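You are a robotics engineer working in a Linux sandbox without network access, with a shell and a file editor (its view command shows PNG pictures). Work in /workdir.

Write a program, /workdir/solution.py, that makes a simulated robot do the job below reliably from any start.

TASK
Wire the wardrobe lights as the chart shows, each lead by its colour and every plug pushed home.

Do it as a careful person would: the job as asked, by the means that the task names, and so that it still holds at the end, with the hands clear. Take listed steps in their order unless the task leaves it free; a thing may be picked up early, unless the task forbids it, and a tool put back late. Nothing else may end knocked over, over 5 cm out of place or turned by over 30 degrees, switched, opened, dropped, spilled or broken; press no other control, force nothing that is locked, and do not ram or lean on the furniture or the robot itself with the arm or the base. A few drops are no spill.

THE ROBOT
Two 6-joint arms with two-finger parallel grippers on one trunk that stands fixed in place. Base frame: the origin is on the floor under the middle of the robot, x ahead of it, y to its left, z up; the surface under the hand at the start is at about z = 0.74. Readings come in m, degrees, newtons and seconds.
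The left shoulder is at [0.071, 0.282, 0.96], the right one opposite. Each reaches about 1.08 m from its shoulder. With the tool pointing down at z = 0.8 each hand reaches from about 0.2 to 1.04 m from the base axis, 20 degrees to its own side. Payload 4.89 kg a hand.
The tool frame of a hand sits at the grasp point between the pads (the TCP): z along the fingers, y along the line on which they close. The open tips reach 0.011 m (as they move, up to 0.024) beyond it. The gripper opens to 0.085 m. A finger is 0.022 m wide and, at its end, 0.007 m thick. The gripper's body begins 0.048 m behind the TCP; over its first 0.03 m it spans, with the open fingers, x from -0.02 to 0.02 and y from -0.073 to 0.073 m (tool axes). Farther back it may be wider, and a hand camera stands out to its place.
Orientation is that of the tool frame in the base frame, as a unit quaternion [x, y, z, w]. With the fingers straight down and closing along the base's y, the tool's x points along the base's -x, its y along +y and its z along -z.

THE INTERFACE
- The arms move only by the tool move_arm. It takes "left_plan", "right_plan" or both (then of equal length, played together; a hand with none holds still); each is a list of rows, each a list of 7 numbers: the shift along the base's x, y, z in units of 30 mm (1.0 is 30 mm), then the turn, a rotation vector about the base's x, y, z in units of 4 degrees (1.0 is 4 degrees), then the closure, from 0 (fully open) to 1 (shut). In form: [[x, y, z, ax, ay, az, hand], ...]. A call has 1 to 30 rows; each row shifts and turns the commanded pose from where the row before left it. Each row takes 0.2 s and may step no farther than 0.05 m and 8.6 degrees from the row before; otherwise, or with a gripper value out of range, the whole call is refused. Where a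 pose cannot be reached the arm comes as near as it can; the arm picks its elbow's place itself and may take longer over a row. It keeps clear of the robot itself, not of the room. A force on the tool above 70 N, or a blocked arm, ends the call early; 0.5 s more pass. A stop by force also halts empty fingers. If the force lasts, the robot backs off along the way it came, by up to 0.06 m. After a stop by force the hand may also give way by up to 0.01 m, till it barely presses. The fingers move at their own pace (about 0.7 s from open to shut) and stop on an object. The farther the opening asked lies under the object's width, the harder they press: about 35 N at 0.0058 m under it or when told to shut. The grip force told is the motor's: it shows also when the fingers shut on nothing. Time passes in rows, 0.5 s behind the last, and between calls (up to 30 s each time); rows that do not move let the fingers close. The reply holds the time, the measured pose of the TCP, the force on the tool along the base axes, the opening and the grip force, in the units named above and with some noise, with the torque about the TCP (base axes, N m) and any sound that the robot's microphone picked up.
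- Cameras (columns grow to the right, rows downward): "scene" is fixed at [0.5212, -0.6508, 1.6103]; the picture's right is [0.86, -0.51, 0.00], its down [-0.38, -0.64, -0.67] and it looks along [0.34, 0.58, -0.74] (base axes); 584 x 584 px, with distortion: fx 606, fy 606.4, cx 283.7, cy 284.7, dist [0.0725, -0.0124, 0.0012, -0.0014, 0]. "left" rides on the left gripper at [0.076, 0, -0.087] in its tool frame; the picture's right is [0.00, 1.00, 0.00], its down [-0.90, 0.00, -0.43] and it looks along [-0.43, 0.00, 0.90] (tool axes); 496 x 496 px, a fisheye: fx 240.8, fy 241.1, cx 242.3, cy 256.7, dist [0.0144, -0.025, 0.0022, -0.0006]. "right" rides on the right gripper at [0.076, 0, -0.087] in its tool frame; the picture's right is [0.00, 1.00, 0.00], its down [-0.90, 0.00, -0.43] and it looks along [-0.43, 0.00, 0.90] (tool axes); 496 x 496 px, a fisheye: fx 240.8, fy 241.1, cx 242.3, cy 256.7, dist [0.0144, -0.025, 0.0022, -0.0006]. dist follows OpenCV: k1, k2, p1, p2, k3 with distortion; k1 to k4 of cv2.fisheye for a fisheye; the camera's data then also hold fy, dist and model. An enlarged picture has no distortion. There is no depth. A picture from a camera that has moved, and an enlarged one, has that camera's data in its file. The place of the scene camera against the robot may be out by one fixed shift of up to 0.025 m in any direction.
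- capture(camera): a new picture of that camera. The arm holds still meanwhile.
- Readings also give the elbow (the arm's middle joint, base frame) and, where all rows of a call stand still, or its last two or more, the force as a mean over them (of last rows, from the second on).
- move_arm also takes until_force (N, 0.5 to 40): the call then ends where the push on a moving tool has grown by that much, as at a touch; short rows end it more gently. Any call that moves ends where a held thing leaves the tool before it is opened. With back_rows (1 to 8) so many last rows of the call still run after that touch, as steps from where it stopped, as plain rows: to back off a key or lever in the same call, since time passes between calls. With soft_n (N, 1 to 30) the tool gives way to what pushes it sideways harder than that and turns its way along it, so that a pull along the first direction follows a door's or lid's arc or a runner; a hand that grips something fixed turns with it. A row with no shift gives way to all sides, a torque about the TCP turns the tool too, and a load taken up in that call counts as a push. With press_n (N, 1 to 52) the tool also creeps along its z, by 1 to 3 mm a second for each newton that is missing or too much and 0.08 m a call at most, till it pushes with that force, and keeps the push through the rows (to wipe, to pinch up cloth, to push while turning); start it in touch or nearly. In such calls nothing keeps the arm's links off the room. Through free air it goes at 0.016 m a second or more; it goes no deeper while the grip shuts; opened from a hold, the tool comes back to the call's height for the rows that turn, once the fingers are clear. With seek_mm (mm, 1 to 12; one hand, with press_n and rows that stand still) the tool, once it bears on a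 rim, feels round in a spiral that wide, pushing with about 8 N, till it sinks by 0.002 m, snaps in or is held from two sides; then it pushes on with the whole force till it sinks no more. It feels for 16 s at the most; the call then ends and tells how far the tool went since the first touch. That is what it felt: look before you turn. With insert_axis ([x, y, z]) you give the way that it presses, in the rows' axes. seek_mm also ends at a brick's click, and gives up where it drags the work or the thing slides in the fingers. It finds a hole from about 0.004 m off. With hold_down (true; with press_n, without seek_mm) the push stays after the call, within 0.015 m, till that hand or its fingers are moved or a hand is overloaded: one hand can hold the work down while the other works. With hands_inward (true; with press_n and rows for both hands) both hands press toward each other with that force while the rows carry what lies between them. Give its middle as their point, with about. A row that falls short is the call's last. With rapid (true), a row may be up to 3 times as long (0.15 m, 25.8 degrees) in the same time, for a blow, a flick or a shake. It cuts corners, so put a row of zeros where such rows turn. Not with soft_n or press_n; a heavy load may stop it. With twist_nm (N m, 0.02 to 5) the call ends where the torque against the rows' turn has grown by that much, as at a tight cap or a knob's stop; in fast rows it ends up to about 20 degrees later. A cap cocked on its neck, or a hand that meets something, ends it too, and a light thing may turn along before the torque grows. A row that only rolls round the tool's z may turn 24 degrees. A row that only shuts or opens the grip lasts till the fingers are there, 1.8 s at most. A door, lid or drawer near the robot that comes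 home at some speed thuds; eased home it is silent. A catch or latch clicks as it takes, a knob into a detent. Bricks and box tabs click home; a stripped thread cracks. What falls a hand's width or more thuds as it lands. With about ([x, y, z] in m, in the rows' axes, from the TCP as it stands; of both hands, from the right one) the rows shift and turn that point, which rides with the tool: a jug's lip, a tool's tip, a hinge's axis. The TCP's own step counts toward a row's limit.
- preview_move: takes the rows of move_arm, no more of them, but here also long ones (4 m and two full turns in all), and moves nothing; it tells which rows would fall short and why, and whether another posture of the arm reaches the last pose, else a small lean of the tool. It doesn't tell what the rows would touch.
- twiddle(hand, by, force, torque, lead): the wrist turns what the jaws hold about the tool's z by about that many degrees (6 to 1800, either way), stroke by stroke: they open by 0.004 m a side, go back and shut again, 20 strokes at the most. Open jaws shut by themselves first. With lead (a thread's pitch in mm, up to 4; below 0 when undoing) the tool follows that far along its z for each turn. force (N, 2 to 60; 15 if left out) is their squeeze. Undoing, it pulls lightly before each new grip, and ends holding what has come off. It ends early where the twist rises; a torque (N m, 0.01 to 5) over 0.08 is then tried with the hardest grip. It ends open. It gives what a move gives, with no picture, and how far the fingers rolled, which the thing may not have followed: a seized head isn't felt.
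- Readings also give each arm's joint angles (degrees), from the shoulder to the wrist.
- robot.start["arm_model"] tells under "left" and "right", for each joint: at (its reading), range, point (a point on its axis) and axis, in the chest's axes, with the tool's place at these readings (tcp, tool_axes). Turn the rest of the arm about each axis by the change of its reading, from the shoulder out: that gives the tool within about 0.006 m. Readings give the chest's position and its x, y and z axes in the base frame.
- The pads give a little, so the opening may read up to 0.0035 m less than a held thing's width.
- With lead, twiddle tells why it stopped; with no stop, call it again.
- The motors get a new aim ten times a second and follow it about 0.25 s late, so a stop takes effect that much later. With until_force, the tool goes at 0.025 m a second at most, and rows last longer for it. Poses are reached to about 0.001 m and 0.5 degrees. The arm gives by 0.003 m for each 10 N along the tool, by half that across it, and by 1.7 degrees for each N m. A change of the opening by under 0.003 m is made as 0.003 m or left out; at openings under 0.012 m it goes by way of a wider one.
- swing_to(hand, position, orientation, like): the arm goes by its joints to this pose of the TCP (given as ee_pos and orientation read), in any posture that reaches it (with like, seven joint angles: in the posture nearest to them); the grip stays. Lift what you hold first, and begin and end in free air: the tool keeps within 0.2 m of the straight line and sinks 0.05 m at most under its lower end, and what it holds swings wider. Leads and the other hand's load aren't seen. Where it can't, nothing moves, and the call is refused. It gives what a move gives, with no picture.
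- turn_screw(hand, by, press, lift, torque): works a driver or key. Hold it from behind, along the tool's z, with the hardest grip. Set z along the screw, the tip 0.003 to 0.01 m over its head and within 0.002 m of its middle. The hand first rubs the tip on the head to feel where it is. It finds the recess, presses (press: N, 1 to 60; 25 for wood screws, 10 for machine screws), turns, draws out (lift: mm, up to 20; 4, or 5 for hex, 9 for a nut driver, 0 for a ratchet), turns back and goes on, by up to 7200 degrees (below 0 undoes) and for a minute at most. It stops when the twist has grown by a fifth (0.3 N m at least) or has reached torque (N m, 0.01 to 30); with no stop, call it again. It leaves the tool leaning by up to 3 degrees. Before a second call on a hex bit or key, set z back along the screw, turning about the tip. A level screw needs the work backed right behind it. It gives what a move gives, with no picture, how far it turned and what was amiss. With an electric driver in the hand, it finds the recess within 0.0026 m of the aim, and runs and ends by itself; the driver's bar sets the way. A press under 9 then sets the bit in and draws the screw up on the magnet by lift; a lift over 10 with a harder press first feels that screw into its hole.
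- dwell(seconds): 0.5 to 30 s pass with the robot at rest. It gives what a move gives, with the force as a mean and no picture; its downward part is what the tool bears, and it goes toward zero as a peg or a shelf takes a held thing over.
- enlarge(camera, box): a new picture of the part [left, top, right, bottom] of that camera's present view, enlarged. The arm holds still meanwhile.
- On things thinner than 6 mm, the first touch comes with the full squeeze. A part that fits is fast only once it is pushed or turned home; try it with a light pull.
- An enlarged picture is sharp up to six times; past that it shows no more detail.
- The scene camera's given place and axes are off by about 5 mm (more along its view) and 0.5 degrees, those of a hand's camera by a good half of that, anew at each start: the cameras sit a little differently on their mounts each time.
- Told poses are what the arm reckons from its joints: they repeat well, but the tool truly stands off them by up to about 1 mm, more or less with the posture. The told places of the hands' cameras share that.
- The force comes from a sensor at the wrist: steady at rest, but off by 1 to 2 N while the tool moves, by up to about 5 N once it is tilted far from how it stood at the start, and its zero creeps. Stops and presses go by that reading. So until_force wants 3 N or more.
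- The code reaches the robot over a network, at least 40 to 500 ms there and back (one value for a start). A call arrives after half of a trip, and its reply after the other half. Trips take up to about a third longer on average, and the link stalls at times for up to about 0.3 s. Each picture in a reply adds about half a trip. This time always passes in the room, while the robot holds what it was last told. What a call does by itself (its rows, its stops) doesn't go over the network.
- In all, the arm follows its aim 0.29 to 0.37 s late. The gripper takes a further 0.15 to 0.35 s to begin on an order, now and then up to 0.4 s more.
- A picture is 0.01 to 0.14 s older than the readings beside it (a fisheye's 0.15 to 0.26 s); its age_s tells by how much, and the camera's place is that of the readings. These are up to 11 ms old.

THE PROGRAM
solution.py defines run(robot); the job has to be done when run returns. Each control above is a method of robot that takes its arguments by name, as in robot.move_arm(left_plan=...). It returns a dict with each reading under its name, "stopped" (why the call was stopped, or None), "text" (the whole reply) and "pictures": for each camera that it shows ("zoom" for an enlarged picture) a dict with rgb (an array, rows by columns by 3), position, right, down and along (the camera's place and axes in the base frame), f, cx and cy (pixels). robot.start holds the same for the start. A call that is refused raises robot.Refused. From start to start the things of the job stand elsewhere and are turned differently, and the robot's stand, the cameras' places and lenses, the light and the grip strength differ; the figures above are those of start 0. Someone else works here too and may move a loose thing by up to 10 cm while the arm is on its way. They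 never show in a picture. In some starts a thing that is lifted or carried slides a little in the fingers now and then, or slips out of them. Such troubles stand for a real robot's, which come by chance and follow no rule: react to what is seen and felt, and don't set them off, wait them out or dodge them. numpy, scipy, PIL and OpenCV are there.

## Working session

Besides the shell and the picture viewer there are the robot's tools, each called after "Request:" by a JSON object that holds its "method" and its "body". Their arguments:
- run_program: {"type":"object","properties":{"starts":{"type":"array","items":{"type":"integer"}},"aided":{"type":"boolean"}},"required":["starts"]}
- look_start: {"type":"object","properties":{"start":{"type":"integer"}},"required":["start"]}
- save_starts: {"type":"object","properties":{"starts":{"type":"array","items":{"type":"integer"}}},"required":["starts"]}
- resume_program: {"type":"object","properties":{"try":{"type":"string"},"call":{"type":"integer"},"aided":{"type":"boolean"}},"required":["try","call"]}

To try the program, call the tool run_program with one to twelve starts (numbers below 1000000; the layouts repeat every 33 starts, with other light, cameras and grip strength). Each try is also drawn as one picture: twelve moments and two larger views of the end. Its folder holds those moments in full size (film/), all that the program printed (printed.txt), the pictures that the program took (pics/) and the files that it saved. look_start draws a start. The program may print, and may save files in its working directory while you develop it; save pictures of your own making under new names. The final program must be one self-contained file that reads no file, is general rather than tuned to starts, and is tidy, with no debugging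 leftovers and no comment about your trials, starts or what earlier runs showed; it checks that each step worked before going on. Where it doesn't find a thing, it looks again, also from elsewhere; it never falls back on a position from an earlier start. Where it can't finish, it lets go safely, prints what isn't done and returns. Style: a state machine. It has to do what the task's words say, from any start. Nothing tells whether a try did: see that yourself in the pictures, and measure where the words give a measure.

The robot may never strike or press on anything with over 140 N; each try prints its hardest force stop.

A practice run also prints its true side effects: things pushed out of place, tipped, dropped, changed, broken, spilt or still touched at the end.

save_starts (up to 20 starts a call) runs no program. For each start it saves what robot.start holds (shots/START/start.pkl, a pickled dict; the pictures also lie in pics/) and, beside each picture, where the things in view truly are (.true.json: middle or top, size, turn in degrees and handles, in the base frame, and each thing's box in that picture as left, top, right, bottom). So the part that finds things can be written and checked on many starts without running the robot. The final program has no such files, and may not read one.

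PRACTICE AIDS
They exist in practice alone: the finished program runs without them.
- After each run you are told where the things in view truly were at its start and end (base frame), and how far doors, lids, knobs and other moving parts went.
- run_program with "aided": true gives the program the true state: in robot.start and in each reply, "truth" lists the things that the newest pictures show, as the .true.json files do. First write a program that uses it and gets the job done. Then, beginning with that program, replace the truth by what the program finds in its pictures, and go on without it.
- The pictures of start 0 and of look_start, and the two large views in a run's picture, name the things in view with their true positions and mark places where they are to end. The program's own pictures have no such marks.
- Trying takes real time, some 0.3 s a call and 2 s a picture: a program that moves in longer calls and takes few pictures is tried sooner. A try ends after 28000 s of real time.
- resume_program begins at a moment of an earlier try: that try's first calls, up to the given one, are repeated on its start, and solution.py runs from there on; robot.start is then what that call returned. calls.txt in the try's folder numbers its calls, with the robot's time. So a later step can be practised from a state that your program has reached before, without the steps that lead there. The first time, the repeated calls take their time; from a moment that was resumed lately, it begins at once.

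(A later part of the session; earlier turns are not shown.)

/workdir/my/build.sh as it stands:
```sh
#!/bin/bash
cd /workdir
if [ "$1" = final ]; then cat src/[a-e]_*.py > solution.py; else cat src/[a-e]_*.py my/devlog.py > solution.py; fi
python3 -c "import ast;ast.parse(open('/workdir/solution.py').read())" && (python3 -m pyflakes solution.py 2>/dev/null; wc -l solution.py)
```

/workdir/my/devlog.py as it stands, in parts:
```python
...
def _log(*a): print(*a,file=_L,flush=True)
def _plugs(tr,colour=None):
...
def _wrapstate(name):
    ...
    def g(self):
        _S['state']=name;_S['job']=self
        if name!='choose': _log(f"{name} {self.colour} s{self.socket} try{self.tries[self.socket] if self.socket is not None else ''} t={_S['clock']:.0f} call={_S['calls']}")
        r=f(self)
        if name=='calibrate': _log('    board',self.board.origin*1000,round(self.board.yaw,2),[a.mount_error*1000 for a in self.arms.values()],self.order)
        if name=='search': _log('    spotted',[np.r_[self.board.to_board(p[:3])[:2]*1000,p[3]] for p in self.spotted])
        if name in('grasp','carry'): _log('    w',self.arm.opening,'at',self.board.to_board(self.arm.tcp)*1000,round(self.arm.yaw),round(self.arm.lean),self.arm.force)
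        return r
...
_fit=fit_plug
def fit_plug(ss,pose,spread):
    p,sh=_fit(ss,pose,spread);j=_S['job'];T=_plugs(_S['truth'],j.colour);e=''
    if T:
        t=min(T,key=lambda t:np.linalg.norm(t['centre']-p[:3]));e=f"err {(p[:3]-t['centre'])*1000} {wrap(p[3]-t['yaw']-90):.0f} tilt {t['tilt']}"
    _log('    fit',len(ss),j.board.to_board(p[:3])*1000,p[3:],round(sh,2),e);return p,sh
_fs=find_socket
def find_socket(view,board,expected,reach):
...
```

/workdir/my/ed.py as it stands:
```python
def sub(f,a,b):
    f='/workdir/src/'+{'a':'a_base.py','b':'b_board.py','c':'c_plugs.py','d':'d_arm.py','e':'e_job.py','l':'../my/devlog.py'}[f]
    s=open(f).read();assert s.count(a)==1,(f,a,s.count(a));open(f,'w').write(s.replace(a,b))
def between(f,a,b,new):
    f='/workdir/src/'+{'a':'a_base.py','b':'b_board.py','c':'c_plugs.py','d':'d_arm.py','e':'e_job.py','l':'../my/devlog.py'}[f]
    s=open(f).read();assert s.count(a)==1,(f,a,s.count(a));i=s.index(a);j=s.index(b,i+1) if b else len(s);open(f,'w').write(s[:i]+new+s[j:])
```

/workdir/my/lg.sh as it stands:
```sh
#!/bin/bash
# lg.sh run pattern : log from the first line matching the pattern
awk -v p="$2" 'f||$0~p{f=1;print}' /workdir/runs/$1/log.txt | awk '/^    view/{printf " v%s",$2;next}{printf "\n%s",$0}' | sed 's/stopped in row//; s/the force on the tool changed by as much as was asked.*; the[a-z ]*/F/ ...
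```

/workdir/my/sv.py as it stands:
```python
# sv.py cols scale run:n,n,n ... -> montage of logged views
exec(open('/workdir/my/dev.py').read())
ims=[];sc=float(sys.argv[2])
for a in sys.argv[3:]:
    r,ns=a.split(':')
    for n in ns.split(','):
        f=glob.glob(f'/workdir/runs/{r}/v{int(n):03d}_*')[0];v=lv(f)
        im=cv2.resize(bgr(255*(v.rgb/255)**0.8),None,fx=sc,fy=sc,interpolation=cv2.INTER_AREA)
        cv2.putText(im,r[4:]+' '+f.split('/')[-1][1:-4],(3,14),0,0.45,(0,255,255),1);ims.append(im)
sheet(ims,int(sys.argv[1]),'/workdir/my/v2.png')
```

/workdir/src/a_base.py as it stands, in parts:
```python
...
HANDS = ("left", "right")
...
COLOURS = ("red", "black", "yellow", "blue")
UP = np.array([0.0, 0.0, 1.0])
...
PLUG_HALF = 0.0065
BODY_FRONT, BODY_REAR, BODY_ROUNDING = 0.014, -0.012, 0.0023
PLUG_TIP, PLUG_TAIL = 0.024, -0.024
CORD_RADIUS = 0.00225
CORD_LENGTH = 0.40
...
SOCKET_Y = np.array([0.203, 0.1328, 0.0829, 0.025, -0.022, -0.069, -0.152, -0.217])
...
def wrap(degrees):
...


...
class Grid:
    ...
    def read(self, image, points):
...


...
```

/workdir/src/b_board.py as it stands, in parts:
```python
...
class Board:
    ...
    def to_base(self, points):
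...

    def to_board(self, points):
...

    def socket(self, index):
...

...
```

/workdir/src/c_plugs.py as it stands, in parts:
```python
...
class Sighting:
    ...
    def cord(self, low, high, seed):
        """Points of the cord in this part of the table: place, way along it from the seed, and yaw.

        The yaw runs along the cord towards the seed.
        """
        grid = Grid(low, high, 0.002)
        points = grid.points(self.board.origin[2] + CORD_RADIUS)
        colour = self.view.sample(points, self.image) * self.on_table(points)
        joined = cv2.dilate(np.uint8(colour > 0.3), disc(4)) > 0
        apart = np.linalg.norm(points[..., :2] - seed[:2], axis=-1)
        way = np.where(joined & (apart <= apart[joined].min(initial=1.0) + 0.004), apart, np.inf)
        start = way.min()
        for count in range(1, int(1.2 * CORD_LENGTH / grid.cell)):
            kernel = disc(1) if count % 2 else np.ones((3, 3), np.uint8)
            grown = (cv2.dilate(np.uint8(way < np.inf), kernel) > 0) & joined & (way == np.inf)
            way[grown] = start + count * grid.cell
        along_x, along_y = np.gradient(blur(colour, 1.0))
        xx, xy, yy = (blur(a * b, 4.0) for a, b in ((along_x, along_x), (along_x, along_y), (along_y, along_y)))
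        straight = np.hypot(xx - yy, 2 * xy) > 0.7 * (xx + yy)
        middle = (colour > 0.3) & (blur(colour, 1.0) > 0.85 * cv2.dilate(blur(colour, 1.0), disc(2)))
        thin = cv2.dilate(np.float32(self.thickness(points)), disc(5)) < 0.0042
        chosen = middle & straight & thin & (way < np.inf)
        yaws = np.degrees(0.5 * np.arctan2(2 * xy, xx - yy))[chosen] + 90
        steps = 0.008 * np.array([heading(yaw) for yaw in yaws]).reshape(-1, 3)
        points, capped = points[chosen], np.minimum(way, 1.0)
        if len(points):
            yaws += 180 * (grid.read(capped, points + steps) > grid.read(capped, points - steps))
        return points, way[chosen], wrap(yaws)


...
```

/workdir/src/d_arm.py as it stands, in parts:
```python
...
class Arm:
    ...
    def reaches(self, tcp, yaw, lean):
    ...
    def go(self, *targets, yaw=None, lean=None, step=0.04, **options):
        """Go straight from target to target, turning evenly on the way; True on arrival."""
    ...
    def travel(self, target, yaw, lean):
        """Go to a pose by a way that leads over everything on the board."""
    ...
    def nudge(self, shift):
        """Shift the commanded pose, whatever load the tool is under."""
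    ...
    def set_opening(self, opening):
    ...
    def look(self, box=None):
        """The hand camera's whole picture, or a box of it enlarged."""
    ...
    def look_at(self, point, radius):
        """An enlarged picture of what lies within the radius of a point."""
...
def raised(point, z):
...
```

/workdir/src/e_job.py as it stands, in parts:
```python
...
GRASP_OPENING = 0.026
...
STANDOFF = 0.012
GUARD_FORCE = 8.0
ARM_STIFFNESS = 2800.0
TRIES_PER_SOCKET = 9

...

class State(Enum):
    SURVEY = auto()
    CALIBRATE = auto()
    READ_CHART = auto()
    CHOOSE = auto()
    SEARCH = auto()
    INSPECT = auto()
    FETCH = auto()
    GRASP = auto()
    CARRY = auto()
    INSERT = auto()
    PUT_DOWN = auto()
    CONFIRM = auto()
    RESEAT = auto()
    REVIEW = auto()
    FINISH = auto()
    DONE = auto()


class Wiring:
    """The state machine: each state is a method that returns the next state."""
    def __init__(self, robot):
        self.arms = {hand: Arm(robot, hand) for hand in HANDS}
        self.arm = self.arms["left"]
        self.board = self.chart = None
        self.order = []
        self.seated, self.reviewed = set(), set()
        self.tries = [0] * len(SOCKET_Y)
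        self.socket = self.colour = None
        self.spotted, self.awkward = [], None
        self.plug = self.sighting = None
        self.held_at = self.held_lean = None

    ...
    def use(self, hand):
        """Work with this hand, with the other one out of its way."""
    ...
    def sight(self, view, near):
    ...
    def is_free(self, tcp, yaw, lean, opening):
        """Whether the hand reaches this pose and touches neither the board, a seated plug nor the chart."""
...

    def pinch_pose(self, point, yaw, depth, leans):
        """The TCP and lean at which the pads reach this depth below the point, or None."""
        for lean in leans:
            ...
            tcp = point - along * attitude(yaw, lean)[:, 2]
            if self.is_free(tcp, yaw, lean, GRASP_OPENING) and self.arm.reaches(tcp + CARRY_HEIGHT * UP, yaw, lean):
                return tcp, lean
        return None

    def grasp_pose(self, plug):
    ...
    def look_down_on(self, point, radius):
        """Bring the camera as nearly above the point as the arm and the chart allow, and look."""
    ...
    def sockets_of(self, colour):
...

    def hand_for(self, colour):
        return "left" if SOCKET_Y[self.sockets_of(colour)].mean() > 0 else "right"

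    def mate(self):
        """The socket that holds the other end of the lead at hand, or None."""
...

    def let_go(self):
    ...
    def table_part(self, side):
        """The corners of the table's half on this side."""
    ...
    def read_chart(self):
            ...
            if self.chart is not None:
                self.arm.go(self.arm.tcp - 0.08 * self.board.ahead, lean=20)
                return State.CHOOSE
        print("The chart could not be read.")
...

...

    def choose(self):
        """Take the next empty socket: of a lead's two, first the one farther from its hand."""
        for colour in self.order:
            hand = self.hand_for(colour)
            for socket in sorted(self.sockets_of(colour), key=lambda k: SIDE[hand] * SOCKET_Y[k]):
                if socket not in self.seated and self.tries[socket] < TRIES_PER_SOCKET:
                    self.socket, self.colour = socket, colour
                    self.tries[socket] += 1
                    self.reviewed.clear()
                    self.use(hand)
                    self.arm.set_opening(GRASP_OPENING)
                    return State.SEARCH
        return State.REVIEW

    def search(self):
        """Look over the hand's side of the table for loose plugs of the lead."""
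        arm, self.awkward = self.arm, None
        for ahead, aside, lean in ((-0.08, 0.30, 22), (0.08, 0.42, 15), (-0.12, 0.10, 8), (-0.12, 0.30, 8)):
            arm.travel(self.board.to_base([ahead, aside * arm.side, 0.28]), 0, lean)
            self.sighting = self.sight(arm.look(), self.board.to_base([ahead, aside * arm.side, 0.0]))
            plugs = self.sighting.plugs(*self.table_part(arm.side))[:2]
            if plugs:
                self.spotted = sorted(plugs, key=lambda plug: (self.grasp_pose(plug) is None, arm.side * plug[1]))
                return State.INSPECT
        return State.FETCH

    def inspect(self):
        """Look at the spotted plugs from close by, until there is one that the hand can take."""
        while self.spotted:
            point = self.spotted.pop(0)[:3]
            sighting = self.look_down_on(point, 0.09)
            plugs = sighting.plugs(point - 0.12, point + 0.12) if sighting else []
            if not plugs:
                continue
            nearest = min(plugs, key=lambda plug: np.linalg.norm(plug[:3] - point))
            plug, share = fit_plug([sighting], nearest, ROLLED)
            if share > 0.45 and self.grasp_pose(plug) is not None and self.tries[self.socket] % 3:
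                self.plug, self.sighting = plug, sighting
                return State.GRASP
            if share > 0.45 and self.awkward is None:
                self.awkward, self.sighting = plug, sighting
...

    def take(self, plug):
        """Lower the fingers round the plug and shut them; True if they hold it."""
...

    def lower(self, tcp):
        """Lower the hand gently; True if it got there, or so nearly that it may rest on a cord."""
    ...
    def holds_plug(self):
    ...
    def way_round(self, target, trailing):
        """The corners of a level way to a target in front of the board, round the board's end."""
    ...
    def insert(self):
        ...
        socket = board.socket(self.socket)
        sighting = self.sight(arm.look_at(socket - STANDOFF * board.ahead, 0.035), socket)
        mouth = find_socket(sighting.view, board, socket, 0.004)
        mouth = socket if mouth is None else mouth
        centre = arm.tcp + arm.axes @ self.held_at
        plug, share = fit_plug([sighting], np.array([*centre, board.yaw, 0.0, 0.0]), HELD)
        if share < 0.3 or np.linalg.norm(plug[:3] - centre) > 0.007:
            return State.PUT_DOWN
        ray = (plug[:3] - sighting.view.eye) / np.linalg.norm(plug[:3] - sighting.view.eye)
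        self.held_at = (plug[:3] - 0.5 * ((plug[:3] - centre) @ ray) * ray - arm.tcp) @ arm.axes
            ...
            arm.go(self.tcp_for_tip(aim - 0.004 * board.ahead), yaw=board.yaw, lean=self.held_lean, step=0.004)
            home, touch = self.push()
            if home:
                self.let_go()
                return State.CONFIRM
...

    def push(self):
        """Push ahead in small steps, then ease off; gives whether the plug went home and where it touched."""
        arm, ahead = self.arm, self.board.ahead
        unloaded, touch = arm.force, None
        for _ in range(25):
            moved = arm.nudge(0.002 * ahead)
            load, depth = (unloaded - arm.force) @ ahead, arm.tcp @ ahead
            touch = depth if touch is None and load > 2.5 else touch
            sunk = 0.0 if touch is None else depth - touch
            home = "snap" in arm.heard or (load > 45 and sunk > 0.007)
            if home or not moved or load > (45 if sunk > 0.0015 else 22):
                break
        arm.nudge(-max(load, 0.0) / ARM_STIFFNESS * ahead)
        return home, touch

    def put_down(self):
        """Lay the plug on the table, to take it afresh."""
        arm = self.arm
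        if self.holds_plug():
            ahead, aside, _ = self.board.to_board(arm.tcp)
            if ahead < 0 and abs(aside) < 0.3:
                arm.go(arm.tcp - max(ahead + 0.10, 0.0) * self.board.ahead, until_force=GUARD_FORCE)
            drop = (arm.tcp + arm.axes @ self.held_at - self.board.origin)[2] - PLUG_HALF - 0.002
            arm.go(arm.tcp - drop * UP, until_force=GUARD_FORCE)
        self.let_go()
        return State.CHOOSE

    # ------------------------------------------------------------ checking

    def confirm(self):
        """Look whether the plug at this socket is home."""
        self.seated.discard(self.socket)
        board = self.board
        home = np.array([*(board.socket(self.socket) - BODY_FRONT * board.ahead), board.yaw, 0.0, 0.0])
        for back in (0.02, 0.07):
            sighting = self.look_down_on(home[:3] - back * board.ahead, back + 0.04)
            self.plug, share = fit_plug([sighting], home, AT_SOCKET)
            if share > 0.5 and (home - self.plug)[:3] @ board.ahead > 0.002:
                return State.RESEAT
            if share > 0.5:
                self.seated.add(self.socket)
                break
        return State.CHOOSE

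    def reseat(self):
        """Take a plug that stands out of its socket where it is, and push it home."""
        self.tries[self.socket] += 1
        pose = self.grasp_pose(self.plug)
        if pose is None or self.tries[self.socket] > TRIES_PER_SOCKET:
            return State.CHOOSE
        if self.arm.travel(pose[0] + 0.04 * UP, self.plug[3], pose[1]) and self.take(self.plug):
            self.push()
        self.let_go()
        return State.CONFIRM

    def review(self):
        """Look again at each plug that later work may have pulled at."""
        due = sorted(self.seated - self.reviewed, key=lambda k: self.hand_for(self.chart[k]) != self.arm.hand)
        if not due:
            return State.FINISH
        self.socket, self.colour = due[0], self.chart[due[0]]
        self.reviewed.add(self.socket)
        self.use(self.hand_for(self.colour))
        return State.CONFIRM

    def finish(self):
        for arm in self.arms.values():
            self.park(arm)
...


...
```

```bash
cd /workdir; python3 - <<'E'
exec(open('my/ed.py').read())
sub('c','''        chosen = middle & straight & thin & (way < np.inf)
''','''        chosen = middle & straight & thin
''')
sub('c','''        The yaw runs along the cord towards the seed.
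''','''        The yaw runs along the cord towards the seed. Where the cord breaks off on the way, that is infinite.
''')
between('e','TRIES_PER_SOCKET = 9','class State','''TRIES_PER_ROUND, ROUNDS = 6, 3

# How far each part of a plug's pose may lie from what is expected.
LYING = (0.004, 0.004, 0.0, 8.0, 0.0, 12.0)
HELD = (0.0, 0.002, 0.004, 0.0, 0.0, 0.0)
AT_SOCKET = (0.004, 0.001, 0.0, 1.0, 0.0, 5.0)


''')
sub('e','''    INSPECT = auto()
''','''    BRING_FORWARD = auto()
    INSPECT = auto()
''')
between('e','        self.order = []','        self.held_at = self.held_lean','''        self.order, self.hands = [], {}
        self.seated, self.snapped, self.reviewed = set(), set(), set()
        self.tries, self.brought = dict.fromkeys(COLOURS, 0), dict.fromkeys(COLOURS, 0)
        self.socket = self.colour = None
        self.overview, self.spotted = None, []
        self.plug = self.sighting = None
''')
between('e','    def hand_for','    def mate','')
sub('e','''                self.arm.go(self.arm.tcp - 0.08 * self.board.ahead, lean=20)
''','''                self.hands = {colour: "left" if SOCKET_Y[self.sockets_of(colour)].mean() > 0 else "right"
                              for colour in COLOURS}
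                self.arm.go(self.arm.tcp - 0.08 * self.board.ahead, lean=20)
''')
between('e','    def choose','    def take','''    def choose(self):
        """Take the next empty socket: of a lead's two, first the one farther from its hand."""
        for colour in sorted(self.order, key=lambda colour: self.tries[colour] // TRIES_PER_ROUND):
            empty = [k for k in self.sockets_of(colour) if k not in self.seated]
            if empty and self.tries[colour] < TRIES_PER_ROUND * ROUNDS:
                self.use(self.hands[colour])
                self.socket, self.colour = min(empty, key=lambda k: self.arm.side * SOCKET_Y[k]), colour
                self.tries[colour] += 1
                self.reviewed.clear()
                self.arm.set_opening(GRASP_OPENING)
                return State.SEARCH
        return State.REVIEW

    def search(self):
        """Look over the hand's side of the table for loose plugs of the lead."""
        arm, self.plug = self.arm, None
        for ahead, aside, lean in ((-0.08, 0.30, 22), (0.08, 0.42, 15), (-0.12, 0.10, 8), (-0.10, 0.26, 10)):
            arm.travel(self.board.to_base([ahead, aside * arm.side, 0.28]), 0, lean)
            self.overview = self.sight(arm.look(), self.board.to_base([ahead, aside * arm.side, 0.0]))
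            self.spotted = self.overview.plugs(*self.table_part(arm.side))[:2]
            if self.spotted:
                break
        else:
            return State.FETCH
        impatient = self.tries[self.colour] > 3
        self.spotted.sort(key=lambda plug: (impatient and self.grasp_pose(plug) is None, arm.side * plug[1]))
        farthest = max(self.board.to_board(plug[:3])[0] for plug in self.spotted)
        if farthest > 0.06 and self.mate() is None and self.brought[self.colour] < 2:
            return State.BRING_FORWARD
        return State.INSPECT

    def bring_forward(self):
        """Draw a lead that lies beside or behind the board to the front, by the middle of its cord."""
        self.brought[self.colour] += 1
        grip = self.pinch_cord(self.spotted[-1][:3], CORD_LENGTH / 2 - PLUG_TAIL)
        if grip is not None:
            self.drag(self.board.to_base([-0.20, 0.40 * self.arm.side, 0.0]), 90 * self.arm.side - grip[1])
        return State.SEARCH

    def inspect(self):
        """Look at a spotted plug from close by, and decide whether the hand can take it."""
        stuck = self.tries[self.colour] % 3 == 0
        for spot in self.spotted:
            self.sighting = self.look_down_on(spot[:3], 0.09)
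            plugs = self.sighting.plugs(spot[:3] - 0.12, spot[:3] + 0.12) if self.sighting else []
            if plugs:
                nearest = min(plugs, key=lambda plug: np.linalg.norm(plug[:3] - spot[:3]))
                plug, share = fit_plug([self.sighting], nearest, LYING, resting=True)
                if share > 0.4:
                    self.plug = plug
                    return State.FETCH if stuck or self.grasp_pose(plug) is None else State.GRASP
        return State.FETCH if stuck else State.CHOOSE

    def fetch(self):
        """Draw a plug that can't be seen or taken into the open by its cord."""
        arm, mate = self.arm, self.mate()
        anchor = None if mate is None else self.board.socket(mate) + 1.6 * PLUG_TAIL * self.board.ahead
        if self.plug is not None:
            grip = self.pinch_cord(self.plug[:3], 0.055)
        elif anchor is not None:
            grip = self.pinch_cord(anchor, CORD_LENGTH - 0.05)
        else:
            grip = self.pinch_cord(self.board.to_base([0.3, 0.3 * arm.side, 0.0]), 0.0)
        if grip is None:
            if not self.spotted:
                self.hands[self.colour] = next(hand for hand in HANDS if hand != arm.hand)
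            return State.CHOOSE
        way, towards = grip
        if self.plug is None:
            loose, trailing, swing = arm.tcp, max(CORD_LENGTH - way, 0.05), 0.0
        else:
            loose, trailing, swing = self.plug[:3], way, 25 * arm.side - towards
        self.drag(self.drag_target(loose, trailing, anchor), swing)
        return State.CHOOSE

    def drag_target(self, loose, trailing, anchor):
        """Where to take the cord so that its loose end, trailing this far behind, comes into the open."""
        side = self.arm.side
        places = self.board.to_base([(ahead, aside * side, 0.0) for ahead in np.arange(-0.20, -0.08, 0.02)
                                     for aside in np.arange(-0.04, 0.48, 0.02)])
        clearing = max(self.board.to_base([(-0.07, 0.34 * side, 0.0), (-0.14, 0.28 * side, 0.0)]),
                       key=lambda spot: min(np.linalg.norm((spot - loose)[:2]), 0.06))
        behind = (loose - places) * [1, 1, 0]
        ends = places + behind * np.minimum(1, trailing / np.linalg.norm(behind, axis=1, keepdims=True))
        cost = np.linalg.norm(ends - clearing, axis=1)
        if anchor is not None:
            tether = 0.85 * (CORD_LENGTH - PLUG_TAIL - trailing)
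            cost += 10 * np.maximum(np.linalg.norm((places - anchor)[:, :2], axis=1) - tether, 0)
        return places[cost.argmin()]

    def pinch_cord(self, seed, wanted):
        """Pinch the cord as nearly as can be at the wanted way from the seed.

        Gives the way there and the cord's yaw towards the seed, or None if the fingers hold nothing.
        """
        arm = self.arm
        points, ways, yaws = self.overview.cord(*self.table_part(arm.side), seed)
        unlinked = np.isinf(ways)
        ways[unlinked] = np.linalg.norm(points[unlinked] - seed, axis=1)
        for k in np.argsort(np.abs(ways - wanted) + unlinked)[::2]:
            point, yaw = points[k], min(yaws[k], wrap(yaws[k] + 180), key=abs)
            pose = self.pinch_pose(point, yaw, CORD_RADIUS - 0.0005, (8, 20, 30))
            if pose is not None and self.pinch_pose(point + 0.004 * self.towards_board(point), yaw, 0.002, pose[1:]):
                break
        else:
            return None
        tcp, lean = pose
        if not arm.travel(tcp + 0.035 * UP, yaw, lean):
            return None
        seen, _, _ = self.sight(arm.look_at(point, 0.05), point).cord(point - 0.05, point + 0.05, point)
        offset = min(seen - point, key=np.linalg.norm, default=UP)
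        if np.linalg.norm(offset) > 0.015 or not self.is_free(tcp + offset, yaw, lean, GRASP_OPENING):
            return None
        arm.go(tcp + offset + 0.02 * UP)
        if self.lower(tcp + offset):
            arm.set_opening(0.0)
            if arm.opening > 0.0008:
                return ways[k], yaws[k]
        self.let_go()
        return None

    def towards_board(self, point):
        offset = (self.board.to_base([0.1, 0.0, 0.0]) - point) * [1, 1, 0]
        return offset / np.linalg.norm(offset)

    def drag(self, place, swing):
        """Lift the pinched cord, take it to a place while turning it by the swing, and lay it down."""
        arm = self.arm
        low, high = arm.tcp[2], arm.tcp[2] + 0.04
        if arm.go(raised(arm.tcp, high), until_force=GUARD_FORCE):
            arm.go(*self.way_round(raised(place, high), True), yaw=np.clip(arm.yaw + wrap(swing), -120, 120),
                   until_force=GUARD_FORCE)
        arm.go(arm.tcp + (low + 0.004 - arm.tcp[2]) * UP, until_force=GUARD_FORCE)
        self.let_go()

    def grasp(self):
        """Look again from just above the plug, then take it."""
        arm = self.arm
        tcp, lean = self.grasp_pose(self.plug)
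        if not arm.travel(tcp + 0.04 * UP, self.plug[3], lean):
            return State.CHOOSE
        close = self.sight(arm.look_at(self.plug[:3], 0.04), self.plug[:3])
        plug, agreement = settle_plug(self.sighting, close, self.plug)
        if agreement < 0.5:
            return State.CHOOSE
        if self.grasp_pose(plug) is None:
            return State.FETCH
        if self.take(plug):
            return State.CARRY
        self.let_go()
        return State.CHOOSE

''')
sub('e','''        sighting = self.sight(arm.look_at(socket - STANDOFF * board.ahead, 0.035), socket)
        mouth = find_socket(sighting.view, board, socket, 0.004)
        mouth = socket if mouth is None else mouth
        centre = arm.tcp + arm.axes @ self.held_at
''','''        centre = arm.tcp + arm.axes @ self.held_at
        sighting = self.sight(arm.look_at(centre, 0.036), centre)
        mouth = find_socket(sighting.view, board, socket, 0.004)
        mouth = socket if mouth is None else mouth
''')
sub('e','''            home, touch = self.push()
            if home:
''','''            entered, touch = self.push()
            if entered:
''')
between('e','    def push','    def put_down','''    def push(self):
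        """Push ahead in small steps, then ease off; gives whether the plug went in and where it touched."""
        arm, ahead = self.arm, self.board.ahead
        unloaded, touch = arm.force, None
        self.snapped.discard(self.socket)
        for _ in range(25):
            moved = arm.nudge(0.002 * ahead)
            load, depth = (unloaded - arm.force) @ ahead, arm.tcp @ ahead
            touch = depth if touch is None and load > 2.5 else touch
            sunk = 0.0 if touch is None else depth - touch
            if "snap" in arm.heard:
                self.snapped.add(self.socket)
            if self.socket in self.snapped or not moved or load > (45 if sunk > 0.0015 else 22):
                break
        arm.nudge(-max(load, 0.0) / ARM_STIFFNESS * ahead)
        return self.socket in self.snapped or (load > 45 and sunk > 0.006), touch

''')
between('e','    def put_down','    # ------------------------------------------------------------ checking','''    def put_down(self):
        """Lay the plug on the table with its cord drawn out, to take it afresh."""
        arm, board, mate = self.arm, self.board, self.mate()
        if self.holds_plug():
            ahead, aside, height = board.to_board(arm.tcp)
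            if ahead < 0 and abs(aside) < 0.3:
                free = arm.go(board.to_base([min(ahead, -0.10), aside, height + 0.02]), until_force=GUARD_FORCE)
                if free and mate is not None:
                    arm.go(board.to_base([-0.10, SOCKET_Y[mate] + 0.26 * arm.side, height + 0.02]),
                           yaw=45 * arm.side, until_force=GUARD_FORCE)
            drop = (arm.tcp + arm.axes @ self.held_at - board.origin)[2] - PLUG_HALF - 0.002
            arm.go(arm.tcp - drop * UP, until_force=GUARD_FORCE)
        self.let_go()
        return State.CHOOSE

''')
between('e','    def confirm','    def finish','''    def confirm(self):
        """Look whether the plug at this socket is home."""
        board = self.board
        allowed = 0.002 if self.socket in self.snapped | self.seated else 0.0008
        self.seated.discard(self.socket)
        home = np.array([*(board.socket(self.socket) - BODY_FRONT * board.ahead), board.yaw, 0.0, 0.0])
        for back in (0.02, 0.07):
            sighting = self.look_down_on(home[:3] - back * board.ahead, back + 0.04)
            self.plug, share = fit_plug([sighting], home, AT_SOCKET)
            if share > 0.5 and (home - self.plug)[:3] @ board.ahead > allowed:
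                return State.RESEAT
            if share > 0.5:
                self.seated.add(self.socket)
                break
        return State.CHOOSE

    def reseat(self):
        """Take a plug that stands out of its socket where it is, and push it home."""
        self.tries[self.colour] += 1
        pose = self.grasp_pose(self.plug)
        if pose is None or self.tries[self.colour] > TRIES_PER_ROUND * ROUNDS:
            return State.CHOOSE
        if self.arm.travel(pose[0] + 0.04 * UP, self.plug[3], pose[1]) and self.take(self.plug):
            self.push()
        self.let_go()
        return State.CONFIRM

    def review(self):
        """Look again at each plug that later work may have pulled at."""
        due = sorted(self.seated - self.reviewed, key=lambda k: self.hands[self.chart[k]] != self.arm.hand)
        if not due:
            return State.FINISH
        self.socket, self.colour = due[0], self.chart[due[0]]
        self.reviewed.add(self.socket)
        self.use(self.hands[self.colour])
        return State.CONFIRM

''')
sub('e','''            if share > 0.5:
                self.seated.add(self.socket)
''','''            if share > 0.5:
                self.seated.add(self.socket)
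                self.tries[self.colour] -= self.tries[self.colour] % 3
''')
sub('l',"self.tries[self.socket] if self.socket","self.tries[self.colour] if self.socket")
sub('l','''def fit_plug(ss,pose,spread):
    p,sh=_fit(ss,pose,spread);j=_S['job'];T=_plugs(_S['truth'],j.colour);e=\'\'''','''_settle=settle_plug
def settle_plug(*a):
    _S['quiet']=1;p,sh=_settle(*a);_S['quiet']=0;_say(2,p,sh);return p,sh
_pc=Wiring.pinch_cord
def _pc2(self,*a):
    r=_pc(self,*a);_log('    pinch',r and np.array([r[0]*1000,r[1]]),self.arm.opening,self.board.to_board(self.arm.tcp)*1000);return r
Wiring.pinch_cord=_pc2
def fit_plug(ss,pose,spread,resting=False):
    p,sh=_fit(ss,pose,spread,resting)
    if not _S.get('quiet'): _say(1,p,sh)
    return p,sh
def _say(n,p,sh):
    j=_S['job'];T=_plugs(_S['truth'],j.colour);e=\'\'''')
sub('l',"_log('    fit',len(ss),j.board.to_board(p[:3])*1000,p[3:],round(sh,2),e);return p,sh","_log('    fit',n,j.board.to_board(p[:3])*1000,p[3:],round(sh,2),e)")
E
my/build.sh
```

```text
1381 solution.py
```

```bash
cd /workdir; python3 - <<'E'
exec(open('my/ed.py').read())
sub('e','''                self.tries[self.colour] -= self.tries[self.colour] % 3
''','''                self.misses = 0
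''')
sub('e','''                self.tries[colour] += 1
''','''                self.tries[colour] += 1
                self.misses += 1
''')
sub('e','stuck = self.tries[self.colour] % 3 == 0','stuck = self.misses > 2')
sub('e','''        self.socket = self.colour = None
''','''        self.misses = 0
        self.socket = self.colour = None
''')
sub('e','''        arm, mate = self.arm, self.mate()
        anchor =''','''        arm, mate, self.misses = self.arm, self.mate(), 0
        anchor =''')
between('e','    def towards_board','    def drag(','')
sub('e','''(8, 20, 30))
            if pose is not None and self.pinch_pose(point + 0.004 * self.towards_board(point), yaw, 0.002, pose[1:]):''','''(8, 20, 30), GRASP_OPENING + 0.008)
            if pose is not None:''')
sub('e','def pinch_pose(self, point, yaw, depth, leans):','def pinch_pose(self, point, yaw, depth, leans, opening=GRASP_OPENING):')
sub('e','if self.is_free(tcp, yaw, lean, GRASP_OPENING) and self.arm.reaches(tcp + CARRY','if self.is_free(tcp, yaw, lean, opening) and self.arm.reaches(tcp + CARRY')
E
my/build.sh
cat > my/f.sh <<'E'
f () { python3 /workdir/my/f.py "$@"; }
E
cat > my/f.py <<'E'
# compact log: f.py run [all]
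import sys,re,glob
for d in sorted(glob.glob('/workdir/runs/'+sys.argv[1])):
    L=open(d+'/log.txt').read().splitlines();rows=[];cur=None
    for l in L:
        w=l.split()
        if not l.startswith(' '):
            if w[0] in('search','review','finish','survey','real'):
                cur=[f"{w[0][:3]} {' '.join(w[1:5])}"];rows.append(cur)
            else: cur.append('|'+w[0][:7])
        elif w[0]=='view': cur.append('v'+w[1])
        elif w[0]=='spotted': cur.append(re.sub(r'array\(|\)|\.\d*|(?<=\[) +','',re.sub(' +',' ',l[12:])).replace(', ',','))
        elif w[0]=='STOP': cur.append('STOP' if 'as was asked' in l else 'STOP:'+l[25:80])
        elif w[0]=='pinch': cur.append('pinch'+re.sub(r'\.\d(?= |\])','',re.sub(' +',' ',l[9:])))
        elif w[0]=='push': cur.append('P'+w[1][0]+('!' if '!' in l else ''))
        elif w[0]=='w' and not 0.0125<float(w[1])<0.0135: cur.append('w='+w[1])
        elif w[0]=='TEXT': cur.append(l[8:90])
    print('==',d.split('/')[-1],rows[-1][0]);clean=0
    for r in rows:
        t=' '.join(r);core=[x for x in r[1:] if x[0] not in 'v[']
        if len(sys.argv)<3 and (core==['|inspect','|grasp','|carry','|insert','PT!','|confirm'] or core==['|confirm'] or t[:3] in('fin','rea') or core in([],['|calibra','|read_ch'])): clean+=t[:3]=='sea';continue
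        print(' ',t[:330])
    print('  clean',clean)
E
. my/f.sh; f 009_start6
```

```text
1379 solution.py
== 009_start6 rea 769 clock 883.5
  sea red s1 try1 t=305 v30 [[132,317,-20 ],[173,453,-20 ]] |inspect v31 |grasp v32 |carry |insert v33 |put_dow
  sea red s1 try2 t=361 v34 [[-87,132,-30 ],[21,371,20 ]] |inspect v35 |grasp v36 |carry |insert v37 |put_dow
  sea red s1 try3 t=402 v38 [[-87,132,-30 ],[19,367,20 ]] |inspect v39 v40 |fetch v41
  sea red s0 try1 t=509 v47 [[1,358 ,20 ]] |inspect v48 |grasp v49 |carry |insert v50 |put_dow
  sea blue s5 try1 t=620 v56 [[198,-424,-20 ],[243,-288,-10 ]] |inspect v57 |grasp v58 |carry |insert v59 |put_dow
  sea blue s6 try1 t=749 v65 [[39,-262,-10 ]] |inspect v66 |fetch v67
  clean 8
```

Request:
{"method": "run_program", "body": {"starts": [3,8,16,24,20,2], "aided": true}}

```text
start 3: the program ran to its end; ended at 591 s after 298 calls; force stops 0; side effects: none; picture: runs/010_start3/film.png
truly, at the start (base frame, m): red lead middle [0.977, 0.336, 0.743]; red plug middle [1.085, 0.411, 0.746], turned -88.0 degrees; red plug middle [1.089, 0.267, 0.746], turned -88.0 degrees; black lead middle [0.674, 0.35, 0.743]; black plug middle [0.8, 0.388, 0.746], turned -106.0 degrees; black plug middle [0.76, 0.249, 0.746], turned -106.0 degrees; yellow lead middle [0.674, -0.258, 0.743]; yellow plug middle [0.761, -0.159, 0.746], turned -75.0 degrees; yellow plug middle [0.799, -0.298, 0.746], turned -74.0 degrees; blue lead middle [0.878, -0.434, 0.743]; blue plug middle [0.957, -0.328, 0.746], turned -70.0 degrees; blue plug middle [1.007, -0.463, 0.746], turned -70.0 degrees
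truly, at the end (base frame, m): red lead middle [0.735, 0.166, 0.754]; red plug middle [0.845, 0.205, 0.77], turned -90.0 degrees; red plug middle [0.845, 0.135, 0.77], turned -90.0 degrees; black lead middle [0.735, 0.051, 0.754]; black plug middle [0.845, 0.085, 0.77], turned -90.0 degrees; black plug middle [0.846, 0.027, 0.77], turned -90.0 degrees; yellow lead middle [0.741, -0.117, 0.753]; yellow plug middle [0.845, -0.02, 0.77], turned -89.0 degrees; yellow plug middle [0.845, -0.215, 0.77], turned -90.0 degrees; blue lead middle [0.734, -0.107, 0.755]; blue plug middle [0.845, -0.067, 0.77], turned -90.0 degrees; blue plug middle [0.846, -0.15, 0.77], turned -90.0 degrees
All eight plugs are home.

start 8: the program ran to its end; ended at 669 s after 320 calls; force stops 0; side effects: none; picture: runs/010_start8/film.png
truly, at the start (base frame, m): red lead middle [0.932, 0.271, 0.743]; red plug middle [1.043, 0.309, 0.746], turned -96.0 degrees; red plug middle [1.028, 0.165, 0.746], turned -96.0 degrees; black lead middle [0.674, 0.292, 0.743]; black plug middle [0.793, 0.348, 0.746], turned -98.0 degrees; black plug middle [0.773, 0.206, 0.746], turned -98.0 degrees; yellow lead middle [0.717, -0.353, 0.744]; yellow plug middle [0.765, -0.231, 0.746], turned -55.0 degrees; yellow plug middle [0.849, -0.348, 0.747], turned -55.0 degrees; blue lead middle [0.843, -0.384, 0.743]; blue plug middle [0.965, -0.336, 0.746], turned -102.0 degrees; blue plug middle [0.936, -0.477, 0.746], turned -102.0 degrees
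truly, at the end (base frame, m): red lead middle [0.692, 0.131, 0.757]; red plug middle [0.794, 0.155, 0.77], turned 90.0 degrees; red plug middle [0.795, 0.085, 0.769], turned 90.0 degrees; black lead middle [0.684, 0.002, 0.754]; black plug middle [0.795, 0.035, 0.77], turned -90.0 degrees; black plug middle [0.794, -0.023, 0.77], turned -90.0 degrees; yellow lead middle [0.691, -0.173, 0.753]; yellow plug middle [0.795, -0.07, 0.77], turned -89.0 degrees; yellow plug middle [0.795, -0.265, 0.77], turned -90.0 degrees; blue lead middle [0.685, -0.15, 0.769]; blue plug middle [0.795, -0.117, 0.769], turned 90.0 degrees; blue plug middle [0.796, -0.2, 0.77], turned -90.0 degrees
All eight plugs are home.

start 16: the program ran to its end; ended at 658 s after 345 calls; force stops 0; side effects: none; picture: runs/010_start16/film.png
truly, at the start (base frame, m): red lead middle [0.859, 0.219, 0.743]; red plug middle [0.888, 0.281, 0.746], turned -51.0 degrees; red plug middle [0.979, 0.169, 0.746], turned -51.0 degrees; black lead middle [0.587, 0.29, 0.741]; black plug middle [0.67, 0.393, 0.746], turned -72.0 degrees; black plug middle [0.714, 0.256, 0.746], turned -72.0 degrees; yellow lead middle [0.663, -0.412, 0.743]; yellow plug middle [0.783, -0.356, 0.746], turned -98.0 degrees; yellow plug middle [0.763, -0.499, 0.746], turned -98.0 degrees; blue lead middle [0.892, -0.388, 0.743]; blue plug middle [1.022, -0.362, 0.746], turned -112.0 degrees; blue plug middle [0.968, -0.496, 0.746], turned -112.0 degrees
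truly, at the end (base frame, m): red lead middle [0.732, 0.162, 0.754]; red plug middle [0.795, 0.155, 0.769], turned -90.0 degrees; red plug middle [0.796, 0.085, 0.77], turned -90.0 degrees; black lead middle [0.685, 0.002, 0.754]; black plug middle [0.795, 0.035, 0.77], turned -90.0 degrees; black plug middle [0.795, -0.023, 0.77], turned -90.0 degrees; yellow lead middle [0.69, -0.167, 0.753]; yellow plug middle [0.795, -0.07, 0.769], turned -90.0 degrees; yellow plug middle [0.795, -0.265, 0.77], turned -90.0 degrees; blue lead middle [0.684, -0.156, 0.755]; blue plug middle [0.795, -0.117, 0.77], turned -90.0 degrees; blue plug middle [0.795, -0.2, 0.77], turned -90.0 degrees
All eight plugs are home.

start 24: the program ran to its end; ended at 577 s after 293 calls; force stops 0; side effects: none; picture: runs/010_start24/film.png
truly, at the start (base frame, m): red lead middle [0.994, 0.25, 0.747]; red plug middle [1.031, 0.289, 0.746], turned -49.0 degrees; red plug middle [1.112, 0.325, 0.746], turned -3.0 degrees; black lead middle [0.713, 0.362, 0.743]; black plug middle [0.842, 0.388, 0.746], turned -112.0 degrees; black plug middle [0.788, 0.254, 0.746], turned -112.0 degrees; yellow lead middle [0.685, -0.298, 0.743]; yellow plug middle [0.816, -0.311, 0.746], turned -129.0 degrees; yellow plug middle [0.726, -0.423, 0.746], turned -128.0 degrees; blue lead middle [0.959, -0.432, 0.743]; blue plug middle [1.053, -0.341, 0.746], turned -79.0 degrees; blue plug middle [1.081, -0.482, 0.746], turned -79.0 degrees
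truly, at the end (base frame, m): red lead middle [0.762, 0.167, 0.758]; red plug middle [0.845, 0.155, 0.77], turned -90.0 degrees; red plug middle [0.844, 0.085, 0.77], turned -90.0 degrees; black lead middle [0.734, 0.001, 0.753]; black plug middle [0.844, 0.035, 0.77], turned -90.0 degrees; black plug middle [0.845, -0.023, 0.769], turned -89.0 degrees; yellow lead middle [0.74, -0.168, 0.753]; yellow plug middle [0.844, -0.07, 0.77], turned -89.0 degrees; yellow plug middle [0.845, -0.265, 0.77], turned -90.0 degrees; blue lead middle [0.736, -0.148, 0.768]; blue plug middle [0.844, -0.117, 0.77], turned 91.0 degrees; blue plug middle [0.845, -0.2, 0.769], turned -90.0 degrees
All eight plugs are home.

start 20: the program ran to its end; ended at 753 s after 393 calls; force stops 0; side effects: none; picture: runs/010_start20/film.png
truly, at the start (base frame, m): red lead middle [0.813, 0.479, 0.743]; red plug middle [0.889, 0.557, 0.746], turned -76.0 degrees; red plug middle [0.925, 0.417, 0.746], turned -76.0 degrees; black lead middle [0.66, 0.481, 0.743]; black plug middle [0.775, 0.546, 0.747], turned -94.0 degrees; black plug middle [0.766, 0.402, 0.746], turned -94.0 degrees; yellow lead middle [0.803, -0.32, 0.743]; yellow plug middle [0.844, -0.194, 0.746], turned -52.0 degrees; yellow plug middle [0.933, -0.307, 0.746], turned -53.0 degrees; blue lead middle [0.872, -0.298, 0.744]; blue plug middle [0.932, -0.18, 0.746], turned -61.0 degrees; blue plug middle [1.003, -0.305, 0.746], turned -58.0 degrees
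truly, at the end (base frame, m): red lead middle [0.7, 0.281, 0.755]; red plug middle [0.795, 0.305, 0.77], turned -90.0 degrees; red plug middle [0.796, 0.235, 0.77], turned -90.0 degrees; black lead middle [0.684, 0.153, 0.753]; black plug middle [0.795, 0.185, 0.769], turned -90.0 degrees; black plug middle [0.794, 0.127, 0.769], turned -90.0 degrees; yellow lead middle [0.691, -0.014, 0.753]; yellow plug middle [0.796, 0.08, 0.77], turned -90.0 degrees; yellow plug middle [0.795, -0.115, 0.769], turned -90.0 degrees; blue lead middle [0.726, 0.011, 0.754]; blue plug middle [0.78, -0.116, 0.746], turned -173.0 degrees; blue plug middle [0.795, 0.033, 0.771], turned -90.0 degrees
Not done: no plug is home in sockets [7], counted from the left.

start 2: the program ran to its end; ended at 558 s after 298 calls; force stops 0; side effects: none; picture: runs/010_start2/film.png
truly, at the start (base frame, m): red lead middle [0.821, 0.401, 0.743]; red plug middle [0.912, 0.453, 0.746], turned -81.0 degrees; red plug middle [0.935, 0.311, 0.746], turned -81.0 degrees; black lead middle [0.565, 0.369, 0.743]; black plug middle [0.665, 0.454, 0.746], turned -82.0 degrees; black plug middle [0.684, 0.312, 0.746], turned -82.0 degrees; yellow lead middle [0.474, -0.113, 0.739]; yellow plug middle [0.595, -0.061, 0.746], turned -100.0 degrees; yellow plug middle [0.569, -0.203, 0.746], turned -100.0 degrees; blue lead middle [0.886, -0.217, 0.743]; blue plug middle [1.016, -0.174, 0.746], turned -108.0 degrees; blue plug middle [0.972, -0.311, 0.746], turned -108.0 degrees
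truly, at the end (base frame, m): red lead middle [0.596, 0.311, 0.754]; red plug middle [0.695, 0.305, 0.77], turned -90.0 degrees; red plug middle [0.695, 0.235, 0.77], turned -90.0 degrees; black lead middle [0.585, 0.152, 0.754]; black plug middle [0.695, 0.185, 0.77], turned -90.0 degrees; black plug middle [0.695, 0.127, 0.77], turned -90.0 degrees; yellow lead middle [0.59, -0.017, 0.754]; yellow plug middle [0.694, 0.08, 0.77], turned -90.0 degrees; yellow plug middle [0.695, -0.115, 0.77], turned -90.0 degrees; blue lead middle [0.886, -0.217, 0.743]; blue plug middle [1.016, -0.174, 0.746], turned -108.0 degrees; blue plug middle [0.972, -0.311, 0.746], turned -108.0 degrees
Not done: no plug is home in sockets [6, 7], counted from the left.
```

```bash
cd /workdir; . my/f.sh; f '010_*' | cut -c1-250
```

```text
== 010_start16 rea 776 clock 657.7
  sea red s1 try1 t=278 v31 [[75,328,40 ]] |bring_f v32 pinch None 0.0259 [-11 251 60]
  sea red s1 try1 t=286 v33 [[75,328,40 ]] |bring_f v34 pinch [158. 165] 0.0032 [-20 253 27]
  sea red s1 try1 t=320 v35 [[-38,291,40 ],[-78,371,-10 ]] |inspect v36 |grasp v37 |carry |insert v38 PT! |confirm v39 |reseat PT |confirm v40 |reseat PF |confirm v41
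  sea blue s5 try1 t=485 v47 [[208,-313,-20 ],[156,-445,-20 ]] |bring_f v48 pinch [ 224. -147] 0.0029 [ 43 -290 27. ]
  clean 7
== 010_start2 rea 620 clock 558.4
  sea red s1 try1 t=262 v30 [[220,208,10],[200,352 ,10 ]] |bring_f v31 pinch [210. 143] 0.0029 [ 54 287 26]
  sea blue s5 try1 t=404 v42 [[299,-278,-10 ]] |bring_f pinch None 0.0261 [ -79 -299 279]
  sea blue s5 try1 t=407 v43 [[299,-278,-10 ]] |bring_f pinch None 0.0261 [ -80. -299 280]
  sea blue s5 try1 t=409 v44 [[297,-278,-10 ]] |inspect v45 |fetch pinch None 0.0261 [ 302 -277 169. ]
  sea blue s5 try2 t=414 v46 [[297,-278,-10 ]] |inspect v47 |fetch pinch None 0.0261 [ 302 -276 167]
  sea blue s5 try3 t=421 v48 [[297,-278,-10 ]] |inspect v49 |fetch pinch None 0.0261 [ 303 -276 167]
  sea blue s5 try4 t=428 v50 [[297,-278,-10 ]] |inspect v51 |fetch pinch None 0.0261 [ 302 -276 167]
  sea blue s5 try5 t=435 v52 [[299,-278,-10 ]] |inspect v53 |fetch pinch None 0.0261 [ 304 -276 167]
  sea blue s5 try6 t=442 v54 [[297,-278,-10 ]] |inspect v55 |fetch pinch None 0.0261 [ 302 -276. 167]
  sea blue s5 try7 t=449 v56 [[297,-278,-10 ]] |inspect v57 |fetch pinch None 0.0261 [ 303 -276 167]
  sea blue s5 try8 t=456 v58 [[297,-278,-10 ]] |inspect v59 |fetch pinch None 0.0261 [ 302 -276 167]
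  sea blue s5 try9 t=463 v60 [[297,-278,-10 ]] |inspect v61 |fetch pinch None 0.0261 [ 302 -276 168]
  sea blue s5 try10 t=470 v62 [[299,-278,-10 ]] |inspect v63 |fetch pinch None 0.0261 [ 304 -276 168]
  sea blue s5 try11 t=477 v64 [[299,-278,-10 ]] |inspect v65 |fetch pinch None 0.0261 [ 304 -277 168. ]
  sea blue s5 try12 t=485 v66 [[297,-278,-10 ]] |inspect v67 |fetch pinch None 0.0261 [ 302 -277 167]
  sea blue s5 try13 t=492 v68 [[299,-278,-10 ]] |inspect v69 |fetch pinch None 0.0261 [ 304. -276 167]
  sea blue s5 try14 t=499 v70 [[297,-278,-10 ]] |inspect v71 |fetch pinch None 0.0261 [ 303 -277 167]
  sea blue s5 try15 t=507 v72 [[299,-278,-10 ]] |inspect v73 |fetch pinch None 0.0261 [ 304. -277 167]
  sea blue s5 try16 t=514 v74 [[299,-278,-10 ]] |inspect v75 |fetch pinch None 0.0261 [ 304 -277 168. ]
  sea blue s5 try17 t=521 v76 [[297,-278,-10 ]] |inspect v77 |fetch pinch None 0.0261 [ 302 -276 168]
  sea blue s5 try18 t=529 v78 [[299,-278,-10 ]] |inspect v79 |fetch pinch None 0.0261 [ 304 -277 167]
  clean 6
== 010_start20 rea 861 clock 753.1
  sea yellow s4 try1 t=170 v21 [[32,-297,40 ],[122,-409,30 ]] |bring_f v22 pinch [224. -87] 0.0024 [ -70 -421 26]
  sea red s1 try1 t=323 v33 [[113,316,10 ],[76,456,20 ]] |bring_f v34 pinch [224. 122] 0.0027 [-39 330 26]
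  sea blue s5 try1 t=470 v45 [[-15,-244 ,-40 ],[52,-365,-10 ]] |inspect v46 |fetch v47 pinch [ 76 164] 0.0032 [ -82 -203 25] STOP
  sea blue s5 try2 t=495 v48 [[-17,-244 ,-40 ],[36,-357,-10 ]] |inspect v49 |fetch v50 pinch None 0.026 [ -60. -212 60]
  sea blue s5 try3 t=505 v51 [[-17,-244 ,-40 ],[34,-355,-10 ]] |inspect v52 |fetch v53 pinch None 0.026 [ -60 -211 60]
  sea blue s6 try5 t=583 v59 v60 v61 [[-33,-206,-80 ]] |inspect v62 |fetch v63 pinch [134 24] 0.002 [-86 -82 26] STOP
  sea blue s6 try6 t=614 v64 [[-29,-220,-80 ]] |inspect v65
  sea blue s6 try7 t=619 v66 [[-29,-220,-80 ]] |inspect v67
  sea blue s6 try8 t=624 v68 [[-31,-220,-80 ]] |inspect v69 |fetch v70 pinch None 0.026 [-151 -71 61]
  sea blue s6 try9 t=636 v71 [[-29,-220,-80 ]] |inspect v72
  sea blue s6 try10 t=644 v73 v74 [[-31,-216,-80 ]] |inspect v75
  sea blue s6 try11 t=652 v76 [[-29,-220,-80 ]] |inspect v77 |fetch v78 pinch None 0.026 [-151 -69 60]
  sea blue s6 try12 t=664 v79 [[-29,-220,-80 ]] |inspect v80
  sea blue s6 try13 t=671 v81 [[-31,-220,-80 ]] |inspect v82
  sea blue s6 try14 t=677 v83 [[-29,-220,-80 ]] |inspect v84 |fetch v85 pinch None 0.026 [-151 -69 60]
  sea blue s6 try15 t=688 v86 [[-29,-220,-80 ]] |inspect v87
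  sea blue s6 try16 t=696 v88 v89 [[-29,-216,-90 ]] |inspect v90
  sea blue s6 try17 t=705 v91 [[-29,-220,-80 ]] |inspect v92 |fetch v93 pinch None 0.026 [-153 -67 60]
  sea blue s6 try18 t=717 v94 v95 [[-29,-216,-90 ]] |inspect v96
  clean 7
== 010_start24 rea 731 clock 576.6
  sea red s1 try1 t=256 v30 [[173,333,40 ]] |bring_f v31 pinch [124. 115] 0.0029 [ 58 272 27]
  sea blue s5 try1 t=406 v42 [[192,-296,10 ],[219,-439,10 ]] |bring_f v43 pinch [196. 61] 0.0029 [ 40 -359 26]
  clean 8
== 010_start3 rea 744 clock 590.9
  sea blue s5 try1 t=266 v30 [[94,-332,20 ],[146 ,-466,20 ]] |bring_f v31 pinch [ 224. -102] 0.0032 [ -44 -426 26]
  sea red s1 try1 t=417 v42 [[225,265 ,0 ],[219,407,0 ]] |bring_f v43 pinch [224. 128] 0.0025 [ 62 298 26]
  clean 8
== 010_start8 rea 795 clock 668.9
  sea yellow s7 try2 t=96 v15 [[26,-283,-10 ]] |inspect v16 |fetch v17 pinch [ 55. -28] 0.0032 [ -36 -258 26]
  sea blue s5 try1 t=321 v34 [[150,-285,-10 ],[123 ,-425,-20 ]] |bring_f v35 pinch [191 38] 0.0028 [ -6 -285 26]
  sea red s1 try1 t=488 v46 [[215,212,-10 ]] |bring_f v47 pinch [ 224. -141] 0.0023 [ 70 370 26]
  clean 8
```

```bash
cd /workdir; my/lg.sh 010_start16 "search red s1 try1 t=320" 24 220; python3 my/sv.py 5 0.6 010_start2:42,45 010_start20:21,22,23,28,45,46,47,50,54,61,62,63,70
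```

```text
search red s1 try1 t=320 call=162 v35
 spotted [array([-38.5, 291.9, 40. ]), array([-78.7, 371.9, -10. ])]
inspect red s1 try1 t=324 call=164 v36
 fit 1 [-36.1 294.2 6.6] [40.2 0. -0.8] 0.91 err [-0.8 0.4 0.3] 0 tilt 90
grasp red s1 try1 t=326 call=166 v37
 fit 2 [-35.4 294.1 6.6] [40.4 0. 1.3] 1.0 err [-0.1 0.4 0.4] 0 tilt 90
 w 0.0128 at [-42.8 287.2 28.1] 41 18 [ 0.4 0. -1.2]
carry red s1 try1 t=338 call=172
 w 0.0131 at [-46.3 132.4 52.2] 0 18 [ 0.5 0.3 -1.1]
insert red s1 try1 t=355 call=175 v38
 INHAND true-est [ 0.1 -0.6 -0.5] 0.0 90
 mouth [0. 0.5 0.7]
 fit 1 [-36.1 132.6 30.4] [-0.1 0. 0. ] 0.95 err [-0.1 0.8 0.2] -0 tilt 90
 AFTER true-est [ 0.2 -0.9 -0.2]
 push True -2.4:-0 -0.1:-0 1.4:2 2.1:6 3.9:9 4.4:12 5.1:15 8.3:13! 8.3:-0 [0.1 0.7 2.5]
confirm red s1 try1 t=373 call=188 v39
 fit 1 [-16.1 133.4 30. ] [-0.1 0. 0. ] 0.89 err [-0.1 0.6 -0.2] -0 tilt 90
reseat red s1 try1 t=375 call=190
 push True 7.9:6 8.0:12 9.5:13 9.5:20 9.5:26 10.0:31 11.0:33 15.7:26 15.8:31 16.1:34 16.2:40 16.2:47 16.2:-3 [ 3. -1.2 -0.3]
confirm red s1 try2 t=405 call=210 v40
 fit 1 [-14.9 133.2 30. ] [0.1 0. 1.8] 0.89 err [-0.9 0.4 0.8] 0 tilt 92
reseat red s1 try2 t=407 call=212
 push False 9.1:7 9.1:14 9.4:20 9.4:23 9.4:1 [-1.3 2.2 -0.2]
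```

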